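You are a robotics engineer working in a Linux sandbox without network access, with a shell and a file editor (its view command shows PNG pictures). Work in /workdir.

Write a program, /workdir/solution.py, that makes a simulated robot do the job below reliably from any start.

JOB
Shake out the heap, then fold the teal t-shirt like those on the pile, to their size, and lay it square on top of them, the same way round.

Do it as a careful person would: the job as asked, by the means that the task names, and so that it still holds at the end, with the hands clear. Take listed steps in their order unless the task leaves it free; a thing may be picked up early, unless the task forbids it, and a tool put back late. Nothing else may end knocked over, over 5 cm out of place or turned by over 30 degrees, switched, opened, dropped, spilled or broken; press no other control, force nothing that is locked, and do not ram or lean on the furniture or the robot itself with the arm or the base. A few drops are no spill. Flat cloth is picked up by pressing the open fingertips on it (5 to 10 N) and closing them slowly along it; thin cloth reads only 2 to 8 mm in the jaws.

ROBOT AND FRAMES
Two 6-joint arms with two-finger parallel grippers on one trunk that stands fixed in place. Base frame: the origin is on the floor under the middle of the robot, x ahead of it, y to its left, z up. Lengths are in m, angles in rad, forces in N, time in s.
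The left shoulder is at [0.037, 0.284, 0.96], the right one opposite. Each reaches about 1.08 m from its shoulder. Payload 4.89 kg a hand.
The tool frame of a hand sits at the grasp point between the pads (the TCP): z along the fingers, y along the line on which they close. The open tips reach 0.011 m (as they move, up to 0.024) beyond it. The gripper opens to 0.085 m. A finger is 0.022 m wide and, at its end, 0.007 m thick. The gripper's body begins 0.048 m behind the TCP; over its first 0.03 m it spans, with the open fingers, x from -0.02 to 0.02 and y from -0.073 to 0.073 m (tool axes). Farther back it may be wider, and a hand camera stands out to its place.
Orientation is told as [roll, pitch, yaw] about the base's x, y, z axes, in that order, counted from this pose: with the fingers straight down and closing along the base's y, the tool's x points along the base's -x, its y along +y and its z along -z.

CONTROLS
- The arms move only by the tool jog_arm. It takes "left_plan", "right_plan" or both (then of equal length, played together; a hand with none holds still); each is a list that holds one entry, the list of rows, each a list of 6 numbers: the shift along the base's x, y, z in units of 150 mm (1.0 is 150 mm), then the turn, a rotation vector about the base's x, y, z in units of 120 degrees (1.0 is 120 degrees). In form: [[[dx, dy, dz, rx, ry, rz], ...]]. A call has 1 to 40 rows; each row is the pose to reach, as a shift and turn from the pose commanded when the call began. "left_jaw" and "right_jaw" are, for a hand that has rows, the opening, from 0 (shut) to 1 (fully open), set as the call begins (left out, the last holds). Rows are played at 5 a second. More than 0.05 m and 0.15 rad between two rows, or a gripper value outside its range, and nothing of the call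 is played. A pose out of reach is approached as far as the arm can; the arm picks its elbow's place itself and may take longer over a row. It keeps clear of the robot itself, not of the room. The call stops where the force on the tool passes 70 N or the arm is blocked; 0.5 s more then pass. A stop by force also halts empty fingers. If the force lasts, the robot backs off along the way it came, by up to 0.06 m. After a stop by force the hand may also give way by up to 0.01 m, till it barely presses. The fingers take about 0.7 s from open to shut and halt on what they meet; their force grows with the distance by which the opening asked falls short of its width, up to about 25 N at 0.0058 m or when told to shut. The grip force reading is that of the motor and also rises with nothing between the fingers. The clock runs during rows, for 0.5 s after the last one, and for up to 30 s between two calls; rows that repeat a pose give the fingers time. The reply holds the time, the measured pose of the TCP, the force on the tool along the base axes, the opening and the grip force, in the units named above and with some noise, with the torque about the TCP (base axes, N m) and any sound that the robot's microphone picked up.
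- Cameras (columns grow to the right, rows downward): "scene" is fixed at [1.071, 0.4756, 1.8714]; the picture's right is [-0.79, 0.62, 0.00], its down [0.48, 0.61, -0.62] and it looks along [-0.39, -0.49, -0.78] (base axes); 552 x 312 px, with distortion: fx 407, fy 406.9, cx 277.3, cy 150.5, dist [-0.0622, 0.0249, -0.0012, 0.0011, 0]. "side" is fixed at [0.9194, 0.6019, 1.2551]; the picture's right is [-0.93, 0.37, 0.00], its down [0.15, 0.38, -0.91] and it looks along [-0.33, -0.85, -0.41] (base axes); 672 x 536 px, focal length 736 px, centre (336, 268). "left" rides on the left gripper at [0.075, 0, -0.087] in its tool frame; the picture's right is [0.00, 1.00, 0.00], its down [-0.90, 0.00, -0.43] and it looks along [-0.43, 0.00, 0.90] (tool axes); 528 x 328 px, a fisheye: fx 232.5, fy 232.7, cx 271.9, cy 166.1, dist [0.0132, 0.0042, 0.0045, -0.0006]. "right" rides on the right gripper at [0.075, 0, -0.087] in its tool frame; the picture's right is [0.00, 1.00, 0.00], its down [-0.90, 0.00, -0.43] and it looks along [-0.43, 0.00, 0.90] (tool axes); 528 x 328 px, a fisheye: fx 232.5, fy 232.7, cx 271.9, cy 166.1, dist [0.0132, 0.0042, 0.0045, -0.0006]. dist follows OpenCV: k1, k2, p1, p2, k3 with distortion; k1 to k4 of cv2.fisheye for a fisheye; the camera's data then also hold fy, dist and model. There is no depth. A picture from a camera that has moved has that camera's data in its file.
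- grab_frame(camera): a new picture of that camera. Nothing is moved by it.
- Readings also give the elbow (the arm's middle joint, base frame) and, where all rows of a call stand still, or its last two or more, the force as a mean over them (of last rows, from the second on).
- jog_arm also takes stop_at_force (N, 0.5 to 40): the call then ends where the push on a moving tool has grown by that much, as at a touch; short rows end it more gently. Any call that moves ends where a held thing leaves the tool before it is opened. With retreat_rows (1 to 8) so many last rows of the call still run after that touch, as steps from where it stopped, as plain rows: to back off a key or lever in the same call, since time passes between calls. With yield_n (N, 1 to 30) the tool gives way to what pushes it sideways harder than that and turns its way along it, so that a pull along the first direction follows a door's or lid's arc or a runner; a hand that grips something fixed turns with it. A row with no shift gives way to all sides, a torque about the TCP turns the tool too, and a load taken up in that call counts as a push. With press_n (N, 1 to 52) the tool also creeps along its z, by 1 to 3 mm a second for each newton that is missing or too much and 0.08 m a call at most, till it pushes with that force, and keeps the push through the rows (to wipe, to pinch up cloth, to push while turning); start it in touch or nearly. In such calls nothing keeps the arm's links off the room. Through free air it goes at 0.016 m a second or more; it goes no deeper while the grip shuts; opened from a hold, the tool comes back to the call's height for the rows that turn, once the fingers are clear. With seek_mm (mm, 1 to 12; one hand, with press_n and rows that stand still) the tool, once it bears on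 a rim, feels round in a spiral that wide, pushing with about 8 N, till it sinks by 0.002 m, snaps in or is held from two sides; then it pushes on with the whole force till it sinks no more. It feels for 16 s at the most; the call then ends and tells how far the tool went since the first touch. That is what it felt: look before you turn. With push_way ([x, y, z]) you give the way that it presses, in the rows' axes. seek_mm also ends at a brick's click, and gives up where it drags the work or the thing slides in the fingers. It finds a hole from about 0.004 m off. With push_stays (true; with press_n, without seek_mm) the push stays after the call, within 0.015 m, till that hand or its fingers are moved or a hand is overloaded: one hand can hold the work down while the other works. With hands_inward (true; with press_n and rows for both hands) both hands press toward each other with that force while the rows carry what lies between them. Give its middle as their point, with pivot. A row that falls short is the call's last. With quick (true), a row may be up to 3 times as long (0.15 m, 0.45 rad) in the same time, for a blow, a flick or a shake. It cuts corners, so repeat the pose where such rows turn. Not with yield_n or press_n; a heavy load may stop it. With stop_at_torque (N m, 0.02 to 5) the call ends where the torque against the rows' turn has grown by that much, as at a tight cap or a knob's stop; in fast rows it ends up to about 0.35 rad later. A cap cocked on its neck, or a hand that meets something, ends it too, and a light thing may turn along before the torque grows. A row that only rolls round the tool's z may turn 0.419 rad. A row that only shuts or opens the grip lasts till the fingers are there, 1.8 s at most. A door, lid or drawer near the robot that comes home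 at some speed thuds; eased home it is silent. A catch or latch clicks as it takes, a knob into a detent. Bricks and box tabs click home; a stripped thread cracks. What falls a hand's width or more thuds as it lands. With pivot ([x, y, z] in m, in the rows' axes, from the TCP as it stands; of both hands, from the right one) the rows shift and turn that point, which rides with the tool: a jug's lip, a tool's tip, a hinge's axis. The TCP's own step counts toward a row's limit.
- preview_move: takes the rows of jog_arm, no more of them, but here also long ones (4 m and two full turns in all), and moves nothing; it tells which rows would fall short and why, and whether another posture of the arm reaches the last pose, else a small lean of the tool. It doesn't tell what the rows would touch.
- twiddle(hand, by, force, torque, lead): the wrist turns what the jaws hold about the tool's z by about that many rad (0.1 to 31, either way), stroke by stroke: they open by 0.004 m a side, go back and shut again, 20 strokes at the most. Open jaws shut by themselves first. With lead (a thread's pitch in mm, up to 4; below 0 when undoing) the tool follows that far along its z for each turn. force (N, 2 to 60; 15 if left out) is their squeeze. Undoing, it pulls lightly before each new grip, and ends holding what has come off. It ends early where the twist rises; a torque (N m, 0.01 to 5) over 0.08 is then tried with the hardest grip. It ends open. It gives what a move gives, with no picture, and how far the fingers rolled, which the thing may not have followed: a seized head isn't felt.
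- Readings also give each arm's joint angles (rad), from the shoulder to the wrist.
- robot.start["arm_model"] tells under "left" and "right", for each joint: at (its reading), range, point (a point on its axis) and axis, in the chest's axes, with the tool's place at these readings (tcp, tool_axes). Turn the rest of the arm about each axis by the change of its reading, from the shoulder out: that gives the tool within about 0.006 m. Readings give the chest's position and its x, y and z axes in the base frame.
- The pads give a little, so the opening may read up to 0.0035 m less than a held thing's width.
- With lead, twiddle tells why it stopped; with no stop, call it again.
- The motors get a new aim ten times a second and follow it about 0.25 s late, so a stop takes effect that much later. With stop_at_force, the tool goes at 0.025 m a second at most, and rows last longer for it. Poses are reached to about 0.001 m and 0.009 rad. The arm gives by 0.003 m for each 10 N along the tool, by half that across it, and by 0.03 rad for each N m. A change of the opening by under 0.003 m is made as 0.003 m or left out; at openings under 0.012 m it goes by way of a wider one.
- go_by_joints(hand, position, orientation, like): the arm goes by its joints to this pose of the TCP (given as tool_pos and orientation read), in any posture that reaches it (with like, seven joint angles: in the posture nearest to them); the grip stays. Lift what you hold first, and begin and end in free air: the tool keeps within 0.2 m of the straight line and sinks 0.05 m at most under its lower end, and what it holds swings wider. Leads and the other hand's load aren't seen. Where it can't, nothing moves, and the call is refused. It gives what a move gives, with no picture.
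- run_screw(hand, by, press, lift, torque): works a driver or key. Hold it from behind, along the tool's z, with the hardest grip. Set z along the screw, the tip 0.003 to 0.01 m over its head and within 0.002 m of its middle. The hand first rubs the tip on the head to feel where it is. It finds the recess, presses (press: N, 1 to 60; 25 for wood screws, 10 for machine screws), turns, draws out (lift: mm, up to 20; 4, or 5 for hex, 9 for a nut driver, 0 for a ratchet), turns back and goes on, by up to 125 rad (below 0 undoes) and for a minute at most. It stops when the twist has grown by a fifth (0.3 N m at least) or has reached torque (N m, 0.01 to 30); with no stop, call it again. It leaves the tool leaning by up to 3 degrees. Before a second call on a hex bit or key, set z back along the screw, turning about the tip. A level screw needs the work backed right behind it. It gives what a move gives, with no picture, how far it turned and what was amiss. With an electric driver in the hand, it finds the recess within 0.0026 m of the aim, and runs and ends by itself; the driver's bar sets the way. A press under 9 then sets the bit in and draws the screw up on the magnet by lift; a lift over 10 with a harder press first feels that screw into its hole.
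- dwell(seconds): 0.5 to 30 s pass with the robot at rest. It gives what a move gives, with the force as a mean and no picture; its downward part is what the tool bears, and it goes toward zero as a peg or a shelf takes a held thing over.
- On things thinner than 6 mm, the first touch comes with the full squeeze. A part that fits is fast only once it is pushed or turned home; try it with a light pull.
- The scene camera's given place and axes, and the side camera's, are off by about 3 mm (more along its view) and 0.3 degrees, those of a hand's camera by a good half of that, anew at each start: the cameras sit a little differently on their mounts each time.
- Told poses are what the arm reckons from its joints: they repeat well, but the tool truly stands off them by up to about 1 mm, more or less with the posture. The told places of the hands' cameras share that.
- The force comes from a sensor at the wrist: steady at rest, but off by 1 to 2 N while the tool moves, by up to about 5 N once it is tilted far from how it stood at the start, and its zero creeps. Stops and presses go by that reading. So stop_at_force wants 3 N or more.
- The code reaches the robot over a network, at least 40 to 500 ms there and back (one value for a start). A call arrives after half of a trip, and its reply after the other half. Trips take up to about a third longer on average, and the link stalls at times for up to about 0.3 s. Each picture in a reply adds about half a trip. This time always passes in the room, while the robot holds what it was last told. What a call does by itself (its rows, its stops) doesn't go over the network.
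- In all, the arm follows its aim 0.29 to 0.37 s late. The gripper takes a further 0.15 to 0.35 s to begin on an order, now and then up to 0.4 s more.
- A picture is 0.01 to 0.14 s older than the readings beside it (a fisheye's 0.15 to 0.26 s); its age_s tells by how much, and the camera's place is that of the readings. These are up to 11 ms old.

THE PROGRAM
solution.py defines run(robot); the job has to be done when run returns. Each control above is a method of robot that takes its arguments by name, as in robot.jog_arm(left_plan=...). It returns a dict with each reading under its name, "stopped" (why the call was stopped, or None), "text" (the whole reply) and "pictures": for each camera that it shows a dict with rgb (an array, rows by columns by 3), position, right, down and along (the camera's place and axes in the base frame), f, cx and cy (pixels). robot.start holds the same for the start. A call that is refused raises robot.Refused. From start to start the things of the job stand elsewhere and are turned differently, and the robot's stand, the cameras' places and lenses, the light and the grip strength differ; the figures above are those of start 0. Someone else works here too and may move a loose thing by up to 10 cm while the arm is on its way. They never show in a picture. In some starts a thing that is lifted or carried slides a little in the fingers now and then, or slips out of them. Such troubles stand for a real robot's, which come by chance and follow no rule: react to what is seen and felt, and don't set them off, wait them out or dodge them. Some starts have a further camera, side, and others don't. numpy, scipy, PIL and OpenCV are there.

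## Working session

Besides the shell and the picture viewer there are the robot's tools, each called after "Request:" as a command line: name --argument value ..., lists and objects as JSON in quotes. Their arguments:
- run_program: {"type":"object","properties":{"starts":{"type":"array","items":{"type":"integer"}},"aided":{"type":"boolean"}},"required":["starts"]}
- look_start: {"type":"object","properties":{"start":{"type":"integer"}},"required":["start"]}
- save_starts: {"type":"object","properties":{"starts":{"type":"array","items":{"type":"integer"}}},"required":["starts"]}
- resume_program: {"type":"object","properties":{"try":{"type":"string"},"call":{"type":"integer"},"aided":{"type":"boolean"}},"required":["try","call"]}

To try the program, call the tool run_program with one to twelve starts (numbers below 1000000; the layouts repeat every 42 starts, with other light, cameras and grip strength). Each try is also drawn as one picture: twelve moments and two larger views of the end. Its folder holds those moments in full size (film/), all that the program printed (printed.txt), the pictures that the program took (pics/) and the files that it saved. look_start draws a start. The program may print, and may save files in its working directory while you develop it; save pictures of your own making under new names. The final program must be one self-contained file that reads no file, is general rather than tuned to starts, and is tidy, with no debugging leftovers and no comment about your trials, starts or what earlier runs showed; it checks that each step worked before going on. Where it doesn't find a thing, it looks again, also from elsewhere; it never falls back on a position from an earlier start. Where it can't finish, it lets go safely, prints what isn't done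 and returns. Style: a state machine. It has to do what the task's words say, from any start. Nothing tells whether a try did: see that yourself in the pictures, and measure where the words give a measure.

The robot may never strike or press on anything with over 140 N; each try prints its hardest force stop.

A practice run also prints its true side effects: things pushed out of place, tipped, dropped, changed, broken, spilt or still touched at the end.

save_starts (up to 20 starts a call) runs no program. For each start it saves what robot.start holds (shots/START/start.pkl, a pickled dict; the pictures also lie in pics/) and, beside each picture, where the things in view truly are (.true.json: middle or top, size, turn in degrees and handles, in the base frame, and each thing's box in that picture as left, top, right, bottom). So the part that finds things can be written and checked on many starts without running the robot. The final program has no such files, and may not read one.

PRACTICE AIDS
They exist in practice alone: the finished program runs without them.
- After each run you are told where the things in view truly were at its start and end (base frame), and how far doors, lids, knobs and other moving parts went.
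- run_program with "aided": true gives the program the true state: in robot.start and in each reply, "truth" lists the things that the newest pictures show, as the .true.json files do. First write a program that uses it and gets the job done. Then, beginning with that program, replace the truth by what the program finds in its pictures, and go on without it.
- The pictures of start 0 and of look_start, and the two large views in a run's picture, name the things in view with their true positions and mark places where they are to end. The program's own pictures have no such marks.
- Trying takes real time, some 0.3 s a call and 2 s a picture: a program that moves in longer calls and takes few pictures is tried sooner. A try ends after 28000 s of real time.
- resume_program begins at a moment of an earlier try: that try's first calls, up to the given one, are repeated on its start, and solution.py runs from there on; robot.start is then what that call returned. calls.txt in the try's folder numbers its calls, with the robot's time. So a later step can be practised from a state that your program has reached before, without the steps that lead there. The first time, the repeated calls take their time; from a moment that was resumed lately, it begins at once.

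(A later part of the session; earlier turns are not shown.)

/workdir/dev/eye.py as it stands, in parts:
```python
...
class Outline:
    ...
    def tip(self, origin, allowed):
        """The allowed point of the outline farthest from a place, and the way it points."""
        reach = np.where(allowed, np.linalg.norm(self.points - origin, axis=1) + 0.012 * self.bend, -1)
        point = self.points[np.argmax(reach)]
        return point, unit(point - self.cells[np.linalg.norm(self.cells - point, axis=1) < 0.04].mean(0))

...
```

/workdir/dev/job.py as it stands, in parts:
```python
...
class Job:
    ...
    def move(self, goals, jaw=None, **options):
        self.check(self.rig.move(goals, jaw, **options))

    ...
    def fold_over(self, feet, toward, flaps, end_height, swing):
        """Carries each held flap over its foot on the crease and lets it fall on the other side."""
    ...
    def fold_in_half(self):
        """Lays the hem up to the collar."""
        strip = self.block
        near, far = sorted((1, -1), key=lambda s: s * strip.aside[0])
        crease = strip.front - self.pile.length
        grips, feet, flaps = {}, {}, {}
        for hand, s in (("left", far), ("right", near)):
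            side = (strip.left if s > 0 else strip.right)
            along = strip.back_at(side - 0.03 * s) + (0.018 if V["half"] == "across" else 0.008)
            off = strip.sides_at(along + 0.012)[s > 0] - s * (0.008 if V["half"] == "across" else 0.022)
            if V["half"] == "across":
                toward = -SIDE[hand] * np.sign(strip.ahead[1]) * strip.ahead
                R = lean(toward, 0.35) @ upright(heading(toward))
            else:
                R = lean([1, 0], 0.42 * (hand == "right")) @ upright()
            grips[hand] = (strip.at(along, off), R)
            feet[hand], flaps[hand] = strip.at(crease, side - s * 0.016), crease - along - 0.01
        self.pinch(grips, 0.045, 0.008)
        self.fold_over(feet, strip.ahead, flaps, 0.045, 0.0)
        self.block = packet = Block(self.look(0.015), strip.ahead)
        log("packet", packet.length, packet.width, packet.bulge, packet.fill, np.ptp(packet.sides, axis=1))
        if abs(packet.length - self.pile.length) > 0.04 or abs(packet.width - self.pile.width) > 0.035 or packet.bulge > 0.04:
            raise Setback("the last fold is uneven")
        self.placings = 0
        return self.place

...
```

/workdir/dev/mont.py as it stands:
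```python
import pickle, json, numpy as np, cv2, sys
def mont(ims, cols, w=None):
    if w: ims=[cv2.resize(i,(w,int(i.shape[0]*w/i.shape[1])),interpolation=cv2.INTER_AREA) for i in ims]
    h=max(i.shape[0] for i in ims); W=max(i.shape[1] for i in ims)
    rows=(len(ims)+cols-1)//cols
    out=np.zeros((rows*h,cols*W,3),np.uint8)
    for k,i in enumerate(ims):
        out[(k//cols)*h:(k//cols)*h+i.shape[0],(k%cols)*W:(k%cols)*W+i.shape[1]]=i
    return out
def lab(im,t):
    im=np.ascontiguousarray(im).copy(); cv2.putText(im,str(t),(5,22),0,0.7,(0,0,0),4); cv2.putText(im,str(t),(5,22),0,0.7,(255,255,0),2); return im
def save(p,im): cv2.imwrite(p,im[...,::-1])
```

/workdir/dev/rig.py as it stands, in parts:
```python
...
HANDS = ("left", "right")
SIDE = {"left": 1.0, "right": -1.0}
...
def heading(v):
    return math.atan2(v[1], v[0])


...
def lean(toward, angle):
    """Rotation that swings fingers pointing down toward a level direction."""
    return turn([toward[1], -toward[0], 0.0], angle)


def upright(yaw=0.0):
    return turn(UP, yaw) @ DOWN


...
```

```bash
cd /workdir && cat dev/rig.py dev/main.py dev/dbg.py
```

```text
import math
import numpy as np
import cv2
from scipy.spatial.transform import Rotation as Rot

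HANDS = ("left", "right")
SIDE = {"left": 1.0, "right": -1.0}
UP = np.array([0.0, 0.0, 1.0])
DOWN = np.diag([-1.0, 1.0, -1.0])
TIP = 0.024
SPARE = 0.012
WALL_SIDE = -0.505


def unit(v):
    v = np.asarray(v, float)
    return v / (np.linalg.norm(v) + 1e-12)


def heading(v):
    return math.atan2(v[1], v[0])


def way(angle):
    return np.array([math.cos(angle), math.sin(angle)])


def across(v):
    return np.array([-v[1], v[0]])


def turn(axis, angle):
    return Rot.from_rotvec(unit(axis) * angle).as_matrix()


def lean(toward, angle):
    """Rotation that swings fingers pointing down toward a level direction."""
    return turn([toward[1], -toward[0], 0.0], angle)


def upright(yaw=0.0):
    return turn(UP, yaw) @ DOWN


class Arm:
    def __init__(self, hand, start):
        model = start["arm_model"][hand]
        self.side = SIDE[hand]
        self.base = np.array(start["chest position"]) + model["point"][0]

    def joints(self, tip, z):
        """Wrist and elbow points for fingertip places and finger directions (arrays of 3-vectors)."""
        wrist = tip - (0.242 + TIP) * z
        d = wrist - self.base
        head = np.arctan2(d[..., 1], d[..., 0]) + self.side * np.arcsin(np.minimum(1, 0.134 / np.hypot(d[..., 0], d[..., 1])))
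        zero = np.zeros_like(head)
        ahead = np.stack([np.cos(head), np.sin(head), zero], -1)
        normal = np.stack([-np.sin(head), np.cos(head), zero], -1)
        link = np.cross(z, normal)
        inner = wrist - 0.1 * link / np.linalg.norm(link, axis=-1, keepdims=True)
        outer = inner + self.side * 0.134 * normal
        v = outer - self.base
        span = np.linalg.norm(v, axis=-1)
        rise = np.arctan2(v[..., 2], (v * ahead).sum(-1)) + np.arccos(np.clip((0.425 ** 2 + span ** 2 - 0.392 ** 2) / (0.85 * span), -1, 1))
        elbow = self.base + 0.425 * (np.cos(rise)[..., None] * ahead + np.sin(rise)[..., None] * UP)
        return 0.817 - span, np.stack([elbow, outer, inner, wrist, tip - 0.06 * z], -2)

    def spare(self, tip, R):
        return float(self.joints(np.asarray(tip, float), R[:, 2])[0])

    def within_reach(self, tips, turns):
        """Leans each pose by as little as keeps the wrist off the right-hand wall and brings it within reach."""
        rolls = np.linspace(0, -0.8, 41)
        zs = np.array([Rot.from_euler("x", a).apply(turns.as_matrix()[:, :, 2]) for a in rolls])
        room = self.joints(tips, zs)[1][..., 1].min(-1)
        turns = Rot.from_rotvec(np.outer(rolls[np.argmax(np.minimum(room, WALL_SIDE), axis=0)], [1, 0, 0])) * turns
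        out = tips - self.base
        axis = np.stack([out[:, 1], -out[:, 0], 0 * out[:, 0]], -1)
        axis /= np.linalg.norm(axis, axis=1, keepdims=True)
        z = turns.as_matrix()[:, :, 2]
        angles = np.linspace(0, 1.1, 45)[:, None, None]
        zs = z * np.cos(angles) + np.cross(axis, z) * np.sin(angles) + axis * (axis * z).sum(1, keepdims=True) * (1 - np.cos(angles))
        spare = np.where(zs[..., 2] < -0.35, self.joints(tips, zs)[0], -1.0)
        spare[0] = self.joints(tips, z)[0]
        best = np.argmax(np.minimum(spare, SPARE), axis=0)
        return Rot.from_rotvec(axis * angles[best, 0]) * turns

    def farthest(self, y, z):
        """How far ahead the fingertips can go at this side offset and height."""
        tips = np.array([[x, y, z] for x in np.arange(0.6, 1.2, 0.005)])
        out = (tips - self.base) * [1, 1, 0]
        spare = self.joints(tips, math.sin(1.05) * out / np.linalg.norm(out, axis=1, keepdims=True) - math.cos(1.05) * UP)[0]
        return tips[spare > 0.006, 0].max(initial=0.6)

    def pinch_pose(self, tip, closing, least=0.0):
        """Turn of a hand whose fingertips stand level at a point and close as nearly as can be along a line."""
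        out = unit((tip - self.base)[:2])
        best = None
        for twist in np.radians([0, 15, -15, 30, -30, 45, -45, 60, -60, 75, -75, 90]):
            toward = way(heading(closing) + twist + math.pi / 2)
            toward = toward if toward @ out > 0 else -toward
            for angle in np.arange(least, 0.75, 0.07):
                R = lean(toward, angle) @ upright(heading(toward))
                if self.spare(tip, R) > SPARE + 0.003:
                    cost = abs(twist) + 0.8 * angle
                    if best is None or cost < best[0]:
                        best = (cost, R)
                    break
            if best and best[0] <= abs(twist) + 0.8 * least:
                break
        return best


class Rig:
    def __init__(self, robot):
        self.robot = robot
        self.last = robot.start
        self.arm = {h: Arm(h, robot.start) for h in HANDS}
        self.tip, self.R = {}, {}
        self.sync(HANDS)

    def measured(self, hand):
        R = Rot.from_euler("xyz", self.last[hand + "_orientation"]).as_matrix() @ DOWN
        return np.array(self.last[hand + "_tool_pos"]) + TIP * R[:, 2], R

    def sync(self, hands):
        for h in hands:
            self.tip[h], self.R[h] = self.measured(h)

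    def width(self, hand):
        return self.last[hand + "_grip_width"]

    def force(self, hand):
        return np.array(self.last[hand + "_contact_force"])

    def play(self, rows, jaw=None, **options):
        """Plays rows of (fingertip, turn) for each hand; False if the robot stopped short."""
        count = len(next(iter(rows.values())))
        for first in range(0, count, 40):
            args = dict(options)
            for h, path in rows.items():
                part = path[first:first + 40]
                tcp = self.tip[h] - TIP * self.R[h][:, 2]
                args[h + "_plan"] = [[np.r_[(p - TIP * R[:, 2] - tcp) / 0.15,
                                            Rot.from_matrix(R @ self.R[h].T).as_rotvec() / math.radians(120)].tolist()
                                      for p, R in part]]
                if jaw and h in jaw:
                    args[h + "_jaw"] = float(np.clip(jaw[h] / 0.085, 0, 1))
                self.tip[h], self.R[h] = part[-1]
            self.last = self.robot.jog_arm(**args)
            astray = [h for h in rows if np.linalg.norm(self.measured(h)[0] - self.tip[h]) > 0.012]
            self.trace(rows, args, astray)
            self.sync(rows if self.last["stopped"] or "press_n" in options else astray)
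            if self.last["stopped"] or (astray and "press_n" not in options):
                return False
        return True

    def trace(self, rows, args, astray):
        pass

    def route(self, goals, step, spin):
        """Rows through waypoints (fingertip, turn); None keeps the last value."""
        poses = {}
        for h, points in goals.items():
            tips, turns = [self.tip[h]], [self.R[h]]
            for p, R in points:
                tips.append(tips[-1] if p is None else np.asarray(p, float))
                turns.append(turns[-1] if R is None else R)
            tips, turns = np.array(tips), Rot.from_matrix(np.array(turns))
            share = np.linspace(0, 1, 13)[1:]
            leg = np.repeat(np.arange(len(points)), len(share))
            share = np.tile(share, len(points))[:, None]
            dense = tips[leg] + (tips[leg + 1] - tips[leg]) * share
            swing = (turns[1:] * turns[:-1].inv()).as_rotvec()
            turned = self.arm[h].within_reach(dense, Rot.from_rotvec(swing[leg] * share) * turns[leg])
            poses[h] = (np.vstack([tips[:1], dense]), Rot.concatenate([turns[:1], turned]))
        effort = 1e-6
        for tips, turns in poses.values():
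            tcp = tips - TIP * turns.as_matrix()[:, :, 2]
            effort = np.maximum(effort, np.maximum(np.linalg.norm(np.diff(tcp, axis=0), axis=1) / step,
                                                   (turns[1:] * turns[:-1].inv()).magnitude() / spin))
        clock = np.r_[0, np.cumsum(effort)]
        marks = clock[::12] if len(clock) <= 61 else clock[[0, -1]]
        ticks = np.concatenate([np.linspace(a, b, math.ceil(b - a - 1e-3) + 1)[1:] for a, b in zip(marks, marks[1:])])
        at = np.interp(ticks if len(ticks) else clock[-1:], clock, np.arange(len(clock)))
        i = np.minimum(at.astype(int), len(clock) - 2)
        share = (at - i)[:, None]
        rows = {}
        for h, (tips, turns) in poses.items():
            swing = (turns[i + 1] * turns[i].inv()).as_rotvec()
            rows[h] = list(zip(tips[i] + (tips[i + 1] - tips[i]) * share, (Rot.from_rotvec(swing * share) * turns[i]).as_matrix()))
        return rows

    def move(self, goals, jaw=None, step=0.047, hold=0, **options):
        rows = self.route(goals, step, 0.14)
        return self.play({h: r + r[-1:] * hold for h, r in rows.items()}, jaw, **options)

    def stand(self, hands, rows, jaw=None, **options):
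        return self.play({h: [(self.tip[h], self.R[h])] * rows for h in hands}, jaw, **options)

    def picture(self, camera):
        return self.robot.grab_frame(camera=camera)["pictures"][camera]
V=dict(mode='E',w=0.04,shake='x',ls=0.035,lh=0.018,tol=0.024,hemtol=0.05,swing=0.4,half='across',deep=0.008,pw=0.06,gather=0.025,pitch=0.9,side=True)
def run(robot):
    V['side']='side' in robot.start['pictures'] or robot.start['t']>0
    j=Job(robot)
    try:
        if robot.start['t']>0:
            j.table=0.741; j.edge=0.6; j.shaken=True; j.rig.tag='resume'
            j.move({'left':[j.parked('left')]}); j.find_pile(); j.pile_top=0.782
            V.update(RESUME)
            j.block=Block(j.look(0.008),np.array([0,-1.])); j.survey=j.fold_in_half
        else:
            i=START_IDS[(robot.start['left_tool_pos'][0],robot.start['right_tool_pos'][0])]
            V.update(mode='ES'[i%2],shake='xz'[i//2%2],half=['across','along','across'][i%3],pw=[0.06,0.045,0.075][i//4%3],deep=[0.008,0.004,0.015][i//4%3],swing=[0.4,0.0,0.6][i//2%3])
        log(V); j.run()
    except Exception: log(traceback.format_exc())
    log('done',time.time()-_T0)
RESUME=dict()
import pickle, time, traceback
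_T0=time.time(); _LOG=open('log.txt','w')
def log(*a):
    with np.printoptions(precision=3,suppress=True): print(*[round(float(x),3) if isinstance(x,float) else x for x in a],file=_LOG,flush=True)
_N=[0,0]
def _trace(self,rows,args,astray):
    _N[1]+=1; r=self.last
    log(f"  #{_N[1]} t={r['t']:.1f} real={time.time()-_T0:.0f} n={len(args[next(iter(rows))+'_plan'][0])}",*[k for k in args if k[-4:] not in('plan',)],*[f"{h[0]}:{np.round(self.measured(h)[0],3)} w={r[h+'_grip_width']*1000:.1f} F={r[h+'_contact_force']}" for h in rows],('ASTRAY',astray,[self.tip[h] for h in astray]) if astray else '',('STOP '+r['stopped'][:90]) if r['stopped'] else '')
    if time.time()-_T0>_LIMIT: raise TimeoutError('real time')
_LIMIT=4200
Rig.trace=_trace
def _picture(self,camera,tag=''):
    r=self.robot.grab_frame(camera=camera); pic=r['pictures'][camera]; _N[0]+=1; _N[1]+=1
    pickle.dump(dict(pic,truth=r.get('truth'),tips={h:self.measured(h) for h in HANDS},t=self.last['t']),open(f"snap_{_N[0]:03d}_{camera}_{tag or getattr(self,'tag','')}.pkl",'wb'))
    for x in r.get('truth') or []:
        if 'teal' in x['name']: self.truth=x; log('  snap',_N[0],camera,tag,x['own_corners'],x['neck'],x['lies_open'],x['top_z']); break
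    else: log('  snap',_N[0],camera,tag or getattr(self,'tag',''))
    for x in r.get('truth') or []:
        if 'orange' in x['name']: self.pile=x
    return pic
Rig.picture=_picture
```

```bash
cd /workdir && cat dev/eye.py; cat dev/dry4.py dev/mock.py dev/build.py
```

```text
from scipy.ndimage import binary_fill_holes, gaussian_filter1d
from scipy.spatial import cKDTree

CELL = 0.002
GRID = np.stack(np.meshgrid(np.arange(0.5, 1.3, CELL), np.arange(-0.66, 0.7, CELL), indexing="ij"), -1)

# Half the outline of a flat t-shirt: distance from its middle line, distance down from the collar.
NECK, SLEEVE_TIP, CUFF_END = np.array([0.0, 0.014]), np.array([0.247, 0.098]), np.array([0.203, 0.185])
SHOULDER, ARMPIT, HEM_CORNER = np.array([0.14, 0.04]), np.array([0.168, 0.177]), np.array([0.162, 0.435])
PATTERN = {"neck": [(-0.052, 0.0), NECK, (0.052, 0.0)], "shoulder": [(0.052, 0.0), SHOULDER, SLEEVE_TIP],
           "cuff": [SLEEVE_TIP, CUFF_END], "underarm": [CUFF_END, ARMPIT]}


def spaced(line, gap):
    """Evenly spaced points on a polyline and their right-hand normals."""
    line = np.array(line, float)
    run = np.r_[0, np.cumsum(np.linalg.norm(np.diff(line, axis=0), axis=1))]
    at = np.linspace(0, run[-1], max(3, int(run[-1] / gap)) + 1)
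    points = np.c_[np.interp(at, run, line[:, 0]), np.interp(at, run, line[:, 1])]
    step = np.diff(points, axis=0)
    step /= np.linalg.norm(step, axis=1, keepdims=True)
    return (points[1:] + points[:-1]) / 2, np.c_[step[:, 1], -step[:, 0]]


def largest(mask):
    mask = cv2.morphologyEx(mask.astype(np.uint8), cv2.MORPH_OPEN, np.ones((3, 3), np.uint8))
    count, labels, stats, _ = cv2.connectedComponentsWithStats(mask, connectivity=4)
    return labels == 1 + np.argmax(stats[1:, 4]) if count > 1 else mask > 0


def area(mask):
    return mask.sum() * CELL ** 2


class View:
    """A hand camera's picture laid out on a level plane, white-balanced on the table."""

    def __init__(self, picture, height):
        ray = np.dstack([GRID, np.full(GRID.shape[:2], height)]) - picture["position"]
        x, y, z = (ray @ np.array(picture[axis]) for axis in ("right", "down", "along"))
        off = np.hypot(x, y) + 1e-9
        angle = np.arctan2(off, z)
        scale = angle * np.polyval([*picture["dist"][::-1], 1], angle ** 2) / off
        u, v = picture["f"] * x * scale + picture["cx"], picture["fy"] * y * scale + picture["cy"]
        rows, columns = picture["rgb"].shape[:2]
        self.seen = (angle < 1.05) & (u > 1) & (u < columns - 2) & (v > 1) & (v < rows - 2)
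        self.clear = self.seen & (y < 0.1 * z) & (angle < 0.85)
        rgb = cv2.GaussianBlur(picture["rgb"].astype(np.float32), (0, 0), 0.7)
        rgb = cv2.remap(rgb, u.astype(np.float32), v.astype(np.float32), cv2.INTER_LINEAR)
        near = rgb[self.clear]
        pale = near[np.ptp(near, axis=1) < 0.3 * near.max(1)]
        self.rgb = rgb / np.maximum(np.median(pale if len(pale) > 100 else near, axis=0), 1)
        r, g, b = np.moveaxis(self.rgb, -1, 0)
        self.teal = self.seen & ((g - r) > 0.11 * (g + r + 0.1)) & (g > 0.75 * b) & (g > 0.08)
        self.coloured = self.seen & (np.ptp(self.rgb, axis=-1) > 0.27 * (self.rgb.max(-1) + 0.1))


def table_edge(views):
    """How far ahead the table begins: where its plain top ends toward the robot."""
    marks = sum((v.seen & ~v.teal & (v.coloured | (v.rgb.max(-1) < 0.45))).sum(1) for v in views)
    seen = sum((v.seen & ~v.teal).sum(1) for v in views)
    off = np.flatnonzero((marks > 0.45 * seen) & (seen > 50) & (GRID[:, 0, 0] < 0.75))
    return GRID[off[-1], 0, 0] if len(off) else None


class Outline:
    """The shirt's silhouette, as all the given views agree on it."""

    def __init__(self, views):
        teal = np.any([v.teal for v in views], 0) & ~np.any([v.clear & ~v.teal for v in views], 0)
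        self.mask = binary_fill_holes(largest(teal))
        self.area = area(self.mask)
        if not self.found():
            return
        self.cells = GRID[self.mask]
        self.centre = self.cells.mean(0)
        self.print_area = area(self.mask & ~teal & np.any([v.clear & (v.rgb[..., 0] > 0.6) for v in views], 0))
        rim = max(cv2.findContours(self.mask.astype(np.uint8), cv2.RETR_EXTERNAL, cv2.CHAIN_APPROX_NONE)[0], key=len)[:, 0]
        rim = gaussian_filter1d(GRID[rim[:, 1], rim[:, 0]], 1.3, axis=0, mode="wrap")
        if cv2.contourArea(rim.astype(np.float32), True) < 0:
            rim = rim[::-1]
        self.points, self.normals = spaced(np.vstack([rim, rim[:1]]), 0.003)
        self.tree = cKDTree(np.c_[self.points, 0.02 * self.normals])
        before, after = self.points - np.roll(self.points, 7, 0), np.roll(self.points, -7, 0) - self.points
        self.bend = np.arctan2(before[:, 0] * after[:, 1] - before[:, 1] * after[:, 0], (before * after).sum(1))
        self.outward = np.array([unit(unit(a) - unit(b)) for a, b in zip(before, after)])
        peak = np.max([np.roll(self.bend, k) for k in range(-6, 7)], 0)
        self.corners = np.flatnonzero((self.bend >= peak) & (self.bend > 0.6))

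    def found(self):
        return self.area > 0.008

    def agreement(self, points, normals, slack=0.007):
        gap, index = self.tree.query(np.c_[points, 0.02 * normals])
        return np.exp(-0.5 * (gap / slack) ** 2), index

    def along(self, a, b, mirror):
        """Share of a straight line that lies on the outline."""
        points, normals = spaced([a, b], 0.005)
        return self.agreement(points, mirror * normals, 0.009)[0].mean()

    def tip(self, origin, allowed):
        """The allowed point of the outline farthest from a place, and the way it points."""
        reach = np.where(allowed, np.linalg.norm(self.points - origin, axis=1) + 0.012 * self.bend, -1)
        point = self.points[np.argmax(reach)]
        return point, unit(point - self.cells[np.linalg.norm(self.cells - point, axis=1) < 0.04].mean(0))

    def sleeves(self):
        """Placings of the pattern's sleeve on the outline, best first."""
        fits = [Sleeve(self, corner, mirror, twist) for corner in self.corners for mirror in (1, -1) for twist in (-0.25, 0.25)]
        return sorted(fits, key=lambda fit: -fit.score)


class Sleeve:
    """The pattern's neck, shoulder and sleeve fitted to an outline, with the hem corner of that side."""
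    parts = {name: spaced(line, 0.005) for name, line in PATTERN.items()}
    points = np.vstack([p for p, _ in parts.values()])
    normals = np.vstack([n for _, n in parts.values()])
    names = np.concatenate([[name] * len(p) for name, (p, _) in parts.items()])

    def __init__(self, outline, corner, mirror, twist):
        self.mirror = mirror
        flip = np.diag([mirror, 1.0])
        pointing = flip @ (unit(SLEEVE_TIP - SHOULDER) + unit(SLEEVE_TIP - CUFF_END))
        self.axes = turn(UP, heading(outline.outward[corner]) - heading(pointing) + twist)[:2, :2] @ flip
        self.origin = outline.points[corner] - self.axes @ SLEEVE_TIP
        for slack in (0.02, 0.015, 0.01, 0.008, 0.006, 0.006):
            points = self.at(self.points)
            weight, index = outline.agreement(points, self.normals @ self.axes.T, slack)
            weight = weight * np.where(self.names == "neck", 0.3, 1) + 1e-9
            a, b = np.average(points, 0, weight), np.average(outline.points[index], 0, weight)
            m = ((points - a) * weight[:, None]).T @ (outline.points[index] - b)
            swing = turn(UP, math.atan2(m[0, 1] - m[1, 0], m[0, 0] + m[1, 1]))[:2, :2]
            self.axes, self.origin = swing @ self.axes, swing @ (self.origin - a) + b
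        weight, index = outline.agreement(self.at(self.points), self.normals @ self.axes.T)
        self.fit = {name: weight[self.names == name].mean() for name in self.parts}
        self.find_hem(outline, index[self.names == "cuff"][-1])
        self.score = self.fit["cuff"] * (0.2 + 0.3 * self.fit["shoulder"] + 0.2 * self.fit["underarm"]
                                         + 0.15 * self.fit["neck"] + 0.15 * self.hem_score)

    def at(self, points):
        return np.asarray(points) @ self.axes.T + self.origin

    def find_hem(self, outline, cuff):
        armpit, side = self.at(ARMPIT), self.axes @ (HEM_CORNER - ARMPIT)
        self.hem, self.hem_score, self.side = None, 0.0, 0.0
        runs = (self.mirror * (outline.corners - cuff)) % len(outline.points) * 0.003
        first = 1.0
        for run, corner in sorted(zip(runs, outline.corners)):
            span = outline.points[corner] - armpit
            if 0.1 < run < 0.5 and unit(span) @ unit(side) > 0.5:
                straight = outline.along(armpit, outline.points[corner], self.mirror)
                score = (first * math.exp(-0.5 * ((np.linalg.norm(span) - np.linalg.norm(side)) / 0.13) ** 2)
                         * min(1, outline.bend[corner] / 1.2) * (0.6 + 0.4 * straight))
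                if score > self.hem_score:
                    self.hem, self.hem_score, self.side = corner, score, straight
                first *= 0.4 if outline.bend[corner] > 1.0 else 0.9


def straight_edge(outline, normal):
    """The long straight stretch of the outline facing a given way: its normal, offset and length."""
    facing = outline.points[outline.normals @ normal > 0.85]
    if len(facing) < 10:
        return normal, (outline.points @ normal).max(), 0.0
    normals = np.array([way(heading(normal) + a) for a in np.linspace(-0.3, 0.3, 61)])
    depth = normals @ facing.T
    support = np.exp(-0.5 * ((depth[:, :, None] - depth[:, None]) / 0.005) ** 2).sum(2)
    i, j = np.unravel_index(np.argmax(support), support.shape)
    return normals[i], depth[i, j], 0.003 * (abs(depth[i] - depth[i, j]) < 0.01).sum()


class Block:
    """A folded shirt as a rectangle; `ahead` points to its collar."""

    def __init__(self, outline, ahead):
        left, right = straight_edge(outline, across(ahead)), straight_edge(outline, -across(ahead))
        aside = unit(left[0] * left[2] - right[0] * right[2] + 1e-6 * across(ahead))
        self.ahead, self.aside = -across(aside), aside
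        self.along, self.off = outline.cells @ self.ahead, outline.cells @ aside
        self.back, self.front = np.percentile(self.along, [0.3, 99.97])
        self.length = self.front - self.back
        slices = np.linspace(self.back + 0.03, self.front - 0.04, 9)
        self.sides = np.array([self.sides_at(s) for s in slices])
        self.right, self.left = np.median(self.sides, axis=0)
        self.width = self.left - self.right
        self.bulge = max(self.off.max() - self.left, self.right - self.off.min())
        self.fill = outline.area / max(self.length * self.width, 1e-6)

    def at(self, along, off):
        return along * self.ahead + off * self.aside

    def sides_at(self, along):
        gap = abs(self.along - along)
        off = self.off[gap <= max(0.006, gap.min())]
        return off.min(), off.max()

    def back_at(self, off):
        gap = abs(self.off - off)
        return self.along[gap <= max(0.006, gap.min())].min()


class Pile:
    """The top shirt of the pile: its middle, the way its collar points, its size."""

    def __init__(self, view, edge):
        stack = largest(view.coloured & ~cv2.dilate(view.teal.astype(np.uint8), np.ones((5, 5))).astype(bool)
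                        & (GRID[..., 0] > edge))
        self.found = area(stack) > 0.015
        if not self.found:
            return
        shade = view.rgb / (view.rgb.sum(-1, keepdims=True) + 0.05)
        depth = cv2.distanceTransform(binary_fill_holes(stack).astype(np.uint8), cv2.DIST_L2, 3)
        colour = np.median(shade[depth > 0.6 * depth.max()], axis=0)
        alike = np.linalg.norm(shade - colour, axis=-1) < 0.5 * np.linalg.norm(colour - 1 / 3)
        top = binary_fill_holes(largest(alike & stack))
        self.cells = GRID[top]
        self.whole = bool(view.clear[cv2.dilate(top.astype(np.uint8), np.ones((5, 5))) > 0].all())
        mean = self.cells.mean(0)
        turns = np.linspace(0, math.pi, 360, endpoint=False)
        depths = (self.cells[::3] - mean) @ np.array([np.cos(turns), np.sin(turns)])
        sizes = np.ptp(np.percentile(depths, [1, 99], axis=0), axis=0)
        self.collar = way(turns[np.argmin(np.where(sizes > np.roll(sizes, 180), sizes * np.roll(sizes, 180), np.inf))])
        axes = np.array([self.collar, across(self.collar)])
        spans = np.percentile((self.cells - mean) @ axes.T, [0.05, 99.95], axis=0)
        self.length, self.width = spans[1] - spans[0] + 0.006
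        self.centre = mean + spans.mean(0) @ axes
        light = np.log(view.rgb.sum(-1) + 0.05).astype(np.float32)
        seams = np.maximum(cv2.GaussianBlur(light, (0, 0), 4) - cv2.GaussianBlur(light, (0, 0), 1), 0)[top]
        along, aside = (self.cells - self.centre) @ self.collar, (self.cells - self.centre) @ across(self.collar)
        zone = (abs(aside) < 0.28 * self.width) & (abs(along) > 0.15 * self.length) & (abs(along) < 0.42 * self.length)
        self.contrast = np.log(np.mean(seams[zone & (along > 0)] ** 2) / np.mean(seams[zone & (along < 0)] ** 2))
        self.collar = self.collar * math.copysign(1, self.contrast)
import sys,os,re; sys.path.insert(0,'/workdir/dev'); from mock import *
import cv2
os.makedirs('/tmp/dry',exist_ok=True); os.chdir('/tmp/dry')
src=open('/workdir/solution.py').read()
ns={}; exec(src,ns); L=lambda f:pickle.load(open(glob.glob('/workdir/runs/'+f+'*')[0],'rb'))
def mask(f): return ns['Outline']([ns['View'](L(f),0.745)]).mask
M={'heap':mask('007_start1/snap_001'),'diag':mask('007_start3/snap_007'),'fold1':mask('007_start3/snap_012'),'fold2':mask('007_start3/snap_014')}
G=ns['GRID']; M['half']=M['fold2']&(G[...,1]<0.15)
def poly(P):
    m=np.zeros(G.shape[:2],'u1'); cv2.fillPoly(m,[np.int32([[(y+.66)/.002,(x-.5)/.002] for x,y in P])],1); return m>0
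cam0=L('007_start1/snap_001')
u,v=np.meshgrid(np.arange(528.),np.arange(328.)); a=(u-cam0['cx'])/cam0['f']; b=(v-cam0['cy'])/cam0['fy']; r=np.hypot(a,b)+1e-9; t=r.copy()
for _ in range(5): t=r/np.polyval([*cam0['dist'][::-1],1],t*t)
RAY=np.dstack([a/r*np.sin(t),b/r*np.sin(t),np.cos(t)])
class M2(Mock):
    def jog_arm(s,**a):
        r=super().jog_arm(**a)
        for h in ('left','right'):
            s.cur[h+'_contact_force']=[0,0,0]
            if 'press_n' in a and h+'_plan' in a:
                p=s.cur[h+'_tool_pos']; R=Rot.from_euler('xyz',s.cur[h+'_orientation']).as_matrix()@ns['DOWN']
                p[2]=(0.782 if np.linalg.norm(np.array(p[:2])-s.pile[:2])<0.12 else 0.741)-0.024*R[2,2]; s.cur[h+'_contact_force']=[0,0,5]
        return dict(s.cur)
    def grab_frame(s,camera):
        if camera=='side': return dict(pictures={camera:{}})
        fr=sys._getframe(1); names=[]
        while fr:
            names.append(fr.f_code.co_name)
            if fr.f_code.co_name=='run' and 'state' in fr.f_locals: job=fr.f_locals['self']
            fr=fr.f_back
        if 'inspect' in names: key=['heap','diag','fold1'][min(2,s.ins//2)]; s.ins+=1
        else: key='fold2' if 'fold_near_side' in names else 'half' if {'fold_in_half','place'}&set(names) else 'line' if 'string_out' in names else 'end' if 'verify' in names else 'heap'
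        R=Rot.from_euler('xyz',s.cur[camera+'_orientation']).as_matrix()@ns['DOWN']; pos=np.array(s.cur[camera+'_tool_pos'])+R@[0.075,0,-0.087]
        ax=R@np.array([[0,1,0],[-0.902,0,-0.431],[-0.431,0,0.902]]).T; d=RAY@ax.T
        def hit(z): return pos[:2]+d[...,:2]*((z-pos[2])/np.minimum(d[...,2],-1e-3))[...,None]
        im=np.full((328,528,3),200,'u1'); P=hit(0.743); im[P[...,0]<0.6]=(150,60,20)
        m=poly([(.74,job.middle-.02),(.68,job.middle+.2),(.74,job.middle+.46),(.8,job.middle+.2)]) if key=='line' else M.get(key)
        if m is not None:
            y=P[...,1] if key in('heap','line') else 0.12+s.flip*(P[...,1]-job.middle)
            im[cv2.remap(m.astype('u1'),((y+.66)/.002).astype('f4'),((P[...,0]-.5)/.002).astype('f4'),0)>0]=(50,140,140)
        dd=ns['way'](math.radians(s.pile[2])); Q=hit(0.777)-s.pile[:2]; al,of=Q@dd,Q@ns['across'](dd); box=(abs(al)<0.108)&(abs(of)<0.09)
        im[box]=(50,140,140) if key=='end' else (200,100,30); im[box&(abs(np.hypot(al-0.105,of)-0.05)<0.003)]//=2
        return dict(pictures={camera:dict(cam0,rgb=im,position=pos,right=ax[:,0],down=ax[:,1],along=ax[:,2])})
cases=[(0,1,(.825,-.406,20)),(1,-1,(.825,-.406,20)),(2,-1,(.98,-.30,23)),(7,1,(.98,-.34,-9)),(4,-1,(.742,-.305,35)),(9,1,(.82,-.297,-29))]
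for start,flip,pile in [cases[int(k)] for k in sys.argv[1:]] or cases:
    ns={}; exec(src,ns); ns['TIME_LIMIT']=230; m=M2(ns,start,None); m.flip=flip; m.pile=np.array(pile,float); m.ins=0
    print('=====',start,flip,pile,flush=True); ns['run'](m); sys.stdout.flush()
    os.system('grep -E "^(STATE|SETBACK)" log.txt | cut -c1-40 | sed "s/STATE //;s/\\.[0-9]*$//" | tr "\\n" ";"; grep -A12 Traceback log.txt; echo')
"""kinematic dry run: checks row limits, reach, wall and arm-arm clearance; replays stored pictures"""
import pickle,glob,sys,os,numpy as np,math
from scipy.spatial.transform import Rotation as Rot
def segdist(a,b,c,d):
    t=np.linspace(0,1,12)[:,None]; return np.linalg.norm((a+(b-a)*t)[:,None]-(c+(d-c)*t)[None],axis=-1).min()
class Mock:
    class Refused(Exception): pass
    def __init__(s,ns,start,pics):
        s.ns=ns; s.start=pickle.load(open(f'/workdir/shots/{start}/start.pkl','rb')); s.cur=dict(s.start); s.pics=pics; s.n=0
        s.arm={h:ns['Arm'](h,s.start) for h in ('left','right')}
    def body(s,h,p,R):
        tip=p+0.024*R[:,2]; sp,J=s.arm[h].joints(tip,R[:,2]); cam=p+R@[0.075,0,-0.087]
        return sp,J,[(J[0],J[1],0.045),(J[1],J[2],0.05),(J[2],J[3],0.05),(J[3],p-0.11*R[:,2],0.045),(p+R@[0,0.05,-0.06],p+R@[0,-0.05,-0.06],0.02),(p-0.06*R[:,2],tip,0.02),(cam,p-0.12*R[:,2],0.02)]
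    def jog_arm(s,**a):
        D=np.diag([-1.,1,-1]); st={}; s.n+=1
        for h in ('left','right'):
            p=np.array(s.cur[h+'_tool_pos']); R=Rot.from_euler('xyz',s.cur[h+'_orientation']).as_matrix()@D; st[h]=[(p,R)]
            for r in a.get(h+'_plan',[[]])[0]: st[h].append((p+0.15*np.array(r[:3]),Rot.from_rotvec(np.array(r[3:])*2*math.pi/3).as_matrix()@R))
            k=3 if a.get('quick') else 1
            for (p0,R0),(p1,R1) in zip(st[h],st[h][1:]):
                if np.linalg.norm(p1-p0)>0.05*k or Rot.from_matrix(R1@R0.T).magnitude()>0.15*k: print('REFUSED',s.n,h,np.linalg.norm(p1-p0),Rot.from_matrix(R1@R0.T).magnitude())
            if h+'_jaw' in a: s.cur[h+'_grip_width']=max(0.004,a[h+'_jaw']*0.085)
        n=max(map(len,st.values())); assert n<=41; sp=wall=gap=9; tw=0
        for i in range(n):
            B={h:s.body(h,*v[min(i,len(v)-1)]) for h,v in st.items()}
            sp=min(sp,B['left'][0],B['right'][0]); wall=min(wall,B['right'][1][:,1].min())
            gap=min(gap,min(segdist(a_,b,c,d)-r-q for a_,b,r in B['left'][2] for c,d,q in B['right'][2]))
            for h,v in st.items():
                R=v[min(i,len(v)-1)][1]; l=B[h][1][3]-B[h][1][2]; tw=max(tw,abs(math.atan2(R[:,1]@l,-R[:,0]@l)))
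        if sp<0.005 or wall<-0.51 or gap<0.03 or tw>2.8: print(f'call {s.n} t={s.cur["t"]:.0f} spare {sp:.3f} wall {wall:.3f} gap {gap:.3f} twist {tw:.2f}',*[np.round(v[-1][0],2) for v in st.values()])
        for h,v in st.items(): s.cur[h+'_tool_pos']=list(v[-1][0]); s.cur[h+'_orientation']=list(Rot.from_matrix(v[-1][1]@D).as_euler('xyz'))
        s.cur['t']+=0.2*(n-1)+0.8
        return dict(s.cur)
    def grab_frame(s,camera):
        pic,truth=s.pics(camera,s); return dict(pictures={camera:pic},truth=truth)
import sys,pickle,glob,re
ids={}
for f in glob.glob('shots/*/start.pkl'):
    s=pickle.load(open(f,'rb')); ids[(s['left_tool_pos'][0],s['right_tool_pos'][0])]=int(f.split('/')[1])
src=''.join(open(f'dev/{n}.py').read()+'\n' for n in sys.argv[1:])
if 'START_IDS' in src: src=f'START_IDS={ids}\n'+src
open('solution.py','w').write(src)
```

```bash
cd /workdir && cat dev/tv.py dev/show.py dev/sum.sh; ls runs/007_start3 | head -60; tail -30 runs/007_start3/calls.txt | cut -c1-160
```

```text
exec(open('dev/show.py').read()); exec(open('dev/rig.py').read()); exec(open('dev/eye.py').read())
import re,time
def views(f,z=0.745):
    n=int(re.search(r'snap_(\d+)',f)[1]); g=glob.glob(f.replace(f'snap_{n:03d}_left',f'snap_{n+1:03d}_right'))
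    return [View(L(x),z) for x in [f]+(g if '_left' in f else [])]
def draw(f,box=(1.08,0.55,-0.25,0.45),res=0.002,z=0.745):
    P=L(f); x1,x0,y0,y1=box; im=topdown(P,z,x0,x1,y0,y1,res); px=lambda p:(int((y1-p[1])/res),int((x1-p[0])/res))
    for t in P.get('truth') or []:
        if 'teal' in t['name']:
            for k,c in enumerate(t['own_corners']+[t['neck']]): cv2.putText(im,'hHsSn'[k],px(c),0,0.45,(255,0,0),1); cv2.circle(im,px(c),1,(255,0,0),-1)
    cv2.putText(im,re.sub(r'runs/|start|snap_0|left_|right_|.pkl','',f),(3,12),0,0.45,(0,0,0),1)
    return im,px
def showfit(f):
    im,px=draw(f); o=Outline(views(f))
    if not o.found(): return im
    for p in o.points[::2]: im[min(max(px(p)[1],0),im.shape[0]-1),min(max(px(p)[0],0),im.shape[1]-1)]=(255,255,0)
    s=o.sleeves()
    if s:
        s=s[0]
        for p in s.at(s.points): cv2.circle(im,px(p),1,(255,0,255),-1)
        if s.hem is not None: cv2.circle(im,px(o.points[s.hem]),5,(0,0,255),2)
        cv2.putText(im,f"{s.score:.2f} "+' '.join(f'{k[0]}{v:.1f}' for k,v in s.fit.items())+f" H{s.hem_score:.2f} sd{s.side:.1f} p{o.print_area*1e4:.0f}",(3,26),0,0.42,(0,0,160),1)
    return im
import sys,glob; sys.path.insert(0,'dev')
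from mont import *; from geo import *
def td(P,res=0.002,x1=1.15,x0=0.5,y0=-0.25,y1=0.65):
    im=grid(topdown(P,0.742,x0,x1,y0,y1,res),x1,y1,res)
    for t in P.get('truth') or []:
        if 'teal' in t['name']:
            for k,c in enumerate(t['own_corners']+[t['neck']]):
                q=(int((y1-c[1])/res),int((x1-c[0])/res)); cv2.circle(im,q,3,(255,0,0),-1); cv2.putText(im,'hHsSn'[k],q,0,0.6,(255,0,0),2)
    return im
def L(f): return pickle.load(open(f,'rb'))
def sheet(run,starts,pat,cols,res=0.0025,out='view/t.png',box=(1.1,0.55,-0.2,0.6),pad=True):
    ims=[]
    for i in starts:
        fs=[f for f in sorted(glob.glob(f'runs/{run}_start{i}/snap_*')) if __import__('re').search(pat,f.split('/')[-1])]
        row=[]
        for f in fs:
            P=L(f); x1,x0,y0,y1=box
            im=topdown(P,0.745,x0,x1,y0,y1,res)
            for t in P.get('truth') or []:
                if 'teal' in t['name']:
                    for k,c in enumerate(t['own_corners']+[t['neck']]):
                        q=(int((y1-c[1])/res),int((x1-c[0])/res)); cv2.circle(im,q,2,(255,0,0),-1); cv2.putText(im,'hHsSn'[k],q,0,0.45,(255,0,0),1)
            cv2.putText(im,f"{i} {f.split('/')[-1][6:8]} {f.split('_')[-1][:-4]}",(3,14),0,0.5,(255,255,0),1); row.append(im)
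        if pad and row: row=row[:cols]+[row[0]*0]*(cols-len(row))
        ims+=row
    save(out,mont(ims,cols))
for d in $(ls -dv runs/$1_*); do echo "== ${d#runs/} $(grep '^  #' $d/log.txt | tail -1 | cut -d' ' -f3-5) $(grep -E '^(line|late|[A-Za-z]*Error)' $d/log.txt | sed 's/line .*] \(0\....\).*/L=\1/' | tr '\n' ' ') $(grep -E 'snap.*left (diag|fold|half)' $d/log.txt | awk '{print $4,$(NF-1)}' | tr '\n' ' ') stops=$(grep -c STOP $d/log.txt) astray=$(grep -c ASTRAY $d/log.txt)"; done
calls.txt
film
film.png
log.txt
pics
printed.txt
snap_001_left_heap.pkl
snap_002_right_heap.pkl
snap_003_right_line.pkl
snap_004_right_line.pkl
snap_005_right_line.pkl
snap_006_scene_hang.pkl
snap_007_left_diag.pkl
snap_008_right_diag.pkl
snap_009_scene_hang.pkl
snap_010_side_dragged.pkl
snap_011_side_folded.pkl
snap_012_left_fold1.pkl
snap_013_right_fold1.pkl
snap_014_left_fold2.pkl
snap_015_right_fold2.pkl
snap_016_left_half.pkl
snap_017_right_half.pkl
snap_018_side_over.pkl
snap_019_scene_over.pkl
snap_020_side_laid.pkl
snap_021_scene_laid.pkl
snap_022_right_end.pkl
snap_023_side_end.pkl
solution.py
57 121.5 s jog_arm
58 125.7 s jog_arm
59 127.4 s jog_arm
60 131.0 s jog_arm
61 132.6 s jog_arm
62 132.7 s grab_frame
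63 132.8 s grab_frame
64 136.2 s jog_arm
65 137.5 s jog_arm
66 143.1 s jog_arm
67 146.6 s jog_arm
68 148.0 s jog_arm
69 151.3 s jog_arm
70 153.1 s jog_arm
71 153.2 s grab_frame
72 153.2 s grab_frame
73 156.1 s jog_arm
74 157.4 s jog_arm
75 160.0 s jog_arm
76 164.8 s jog_arm
77 164.9 s grab_frame
78 165.0 s grab_frame
79 169.1 s jog_arm
80 169.1 s grab_frame
81 169.2 s grab_frame
82 170.5 s jog_arm
83 175.0 s jog_arm
84 176.6 s jog_arm
85 176.7 s grab_frame
86 176.8 s grab_frame
```

```bash
cd /workdir && python3 - <<'E'
s=open('dev/job.py').read()
s=s.replace("R = lean(toward, 0.35) @ upright(heading(toward))","R = lean(toward, 0.45) @ upright(heading(toward))")
s=s.replace("R = lean([1, 0], 0.42 * (hand == \"right\")) @ upright()","R = lean([1, 0], 0.5 * (hand == \"right\")) @ lean([0, -SIDE[hand]], 0.1) @ upright()")
s=s.replace("""        self.fold_over(feet, strip.ahead, flaps, 0.045, 0.0)
""","""        self.fold_over(feet, strip.ahead, flaps, 0.045, 0.0)
        self.move({h: [(self.rig.tip[h] + [0, 0, 0.04], None), (self.rig.tip[h] + [0, SIDE[h] * 0.09, 0.11], None)] for h in HANDS})
""")
open('dev/job.py','w').write(s)
E
python3 dev/build.py rig dbg eye job main && time python3 dev/dry4.py 0 1 2>&1 | cut -c1-200 | head -40
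```

```text
===== 0 1 (0.825, -0.406, 20)
call 1 t=0 spare 0.031 wall -0.515 gap 0.150 twist 0.39 [0.7  0.26 1.23] [ 0.7  -0.02  1.23]
call 42 t=104 spare 0.082 wall -0.382 gap 0.014 twist 1.51 [0.79 0.18 0.77] [0.65 0.18 0.77]
call 43 t=108 spare 0.150 wall -0.247 gap 0.014 twist 1.51 [0.79 0.18 0.77] [0.65 0.18 0.77]
call 44 t=109 spare 0.150 wall -0.245 gap 0.014 twist 1.51 [0.79 0.18 0.76] [0.65 0.18 0.76]
call 45 t=110 spare 0.094 wall -0.398 gap 0.014 twist 1.53 [ 0.8  -0.07  0.81] [ 0.67 -0.13  0.81]
survey 0;inspect 22;string_out 25;spread 43;inspect 60;hang_by_side 63;inspect 84;fold_near_side 89;fold_in_half 104;place 119;verify 145;
===== 1 -1 (0.825, -0.406, 20)
call 42 t=104 spare 0.012 wall -0.401 gap 0.026 twist 0.53 [ 0.77 -0.17  0.77] [ 0.66 -0.2   0.77]
survey 0;inspect 22;string_out 25;spread 44;inspect 61;hang_by_side 64;inspect 86;fold_near_side 90;fold_in_half 104;place 119;verify 145;
real	0m6.325s
user	0m7.044s
sys	0m0.341s
```

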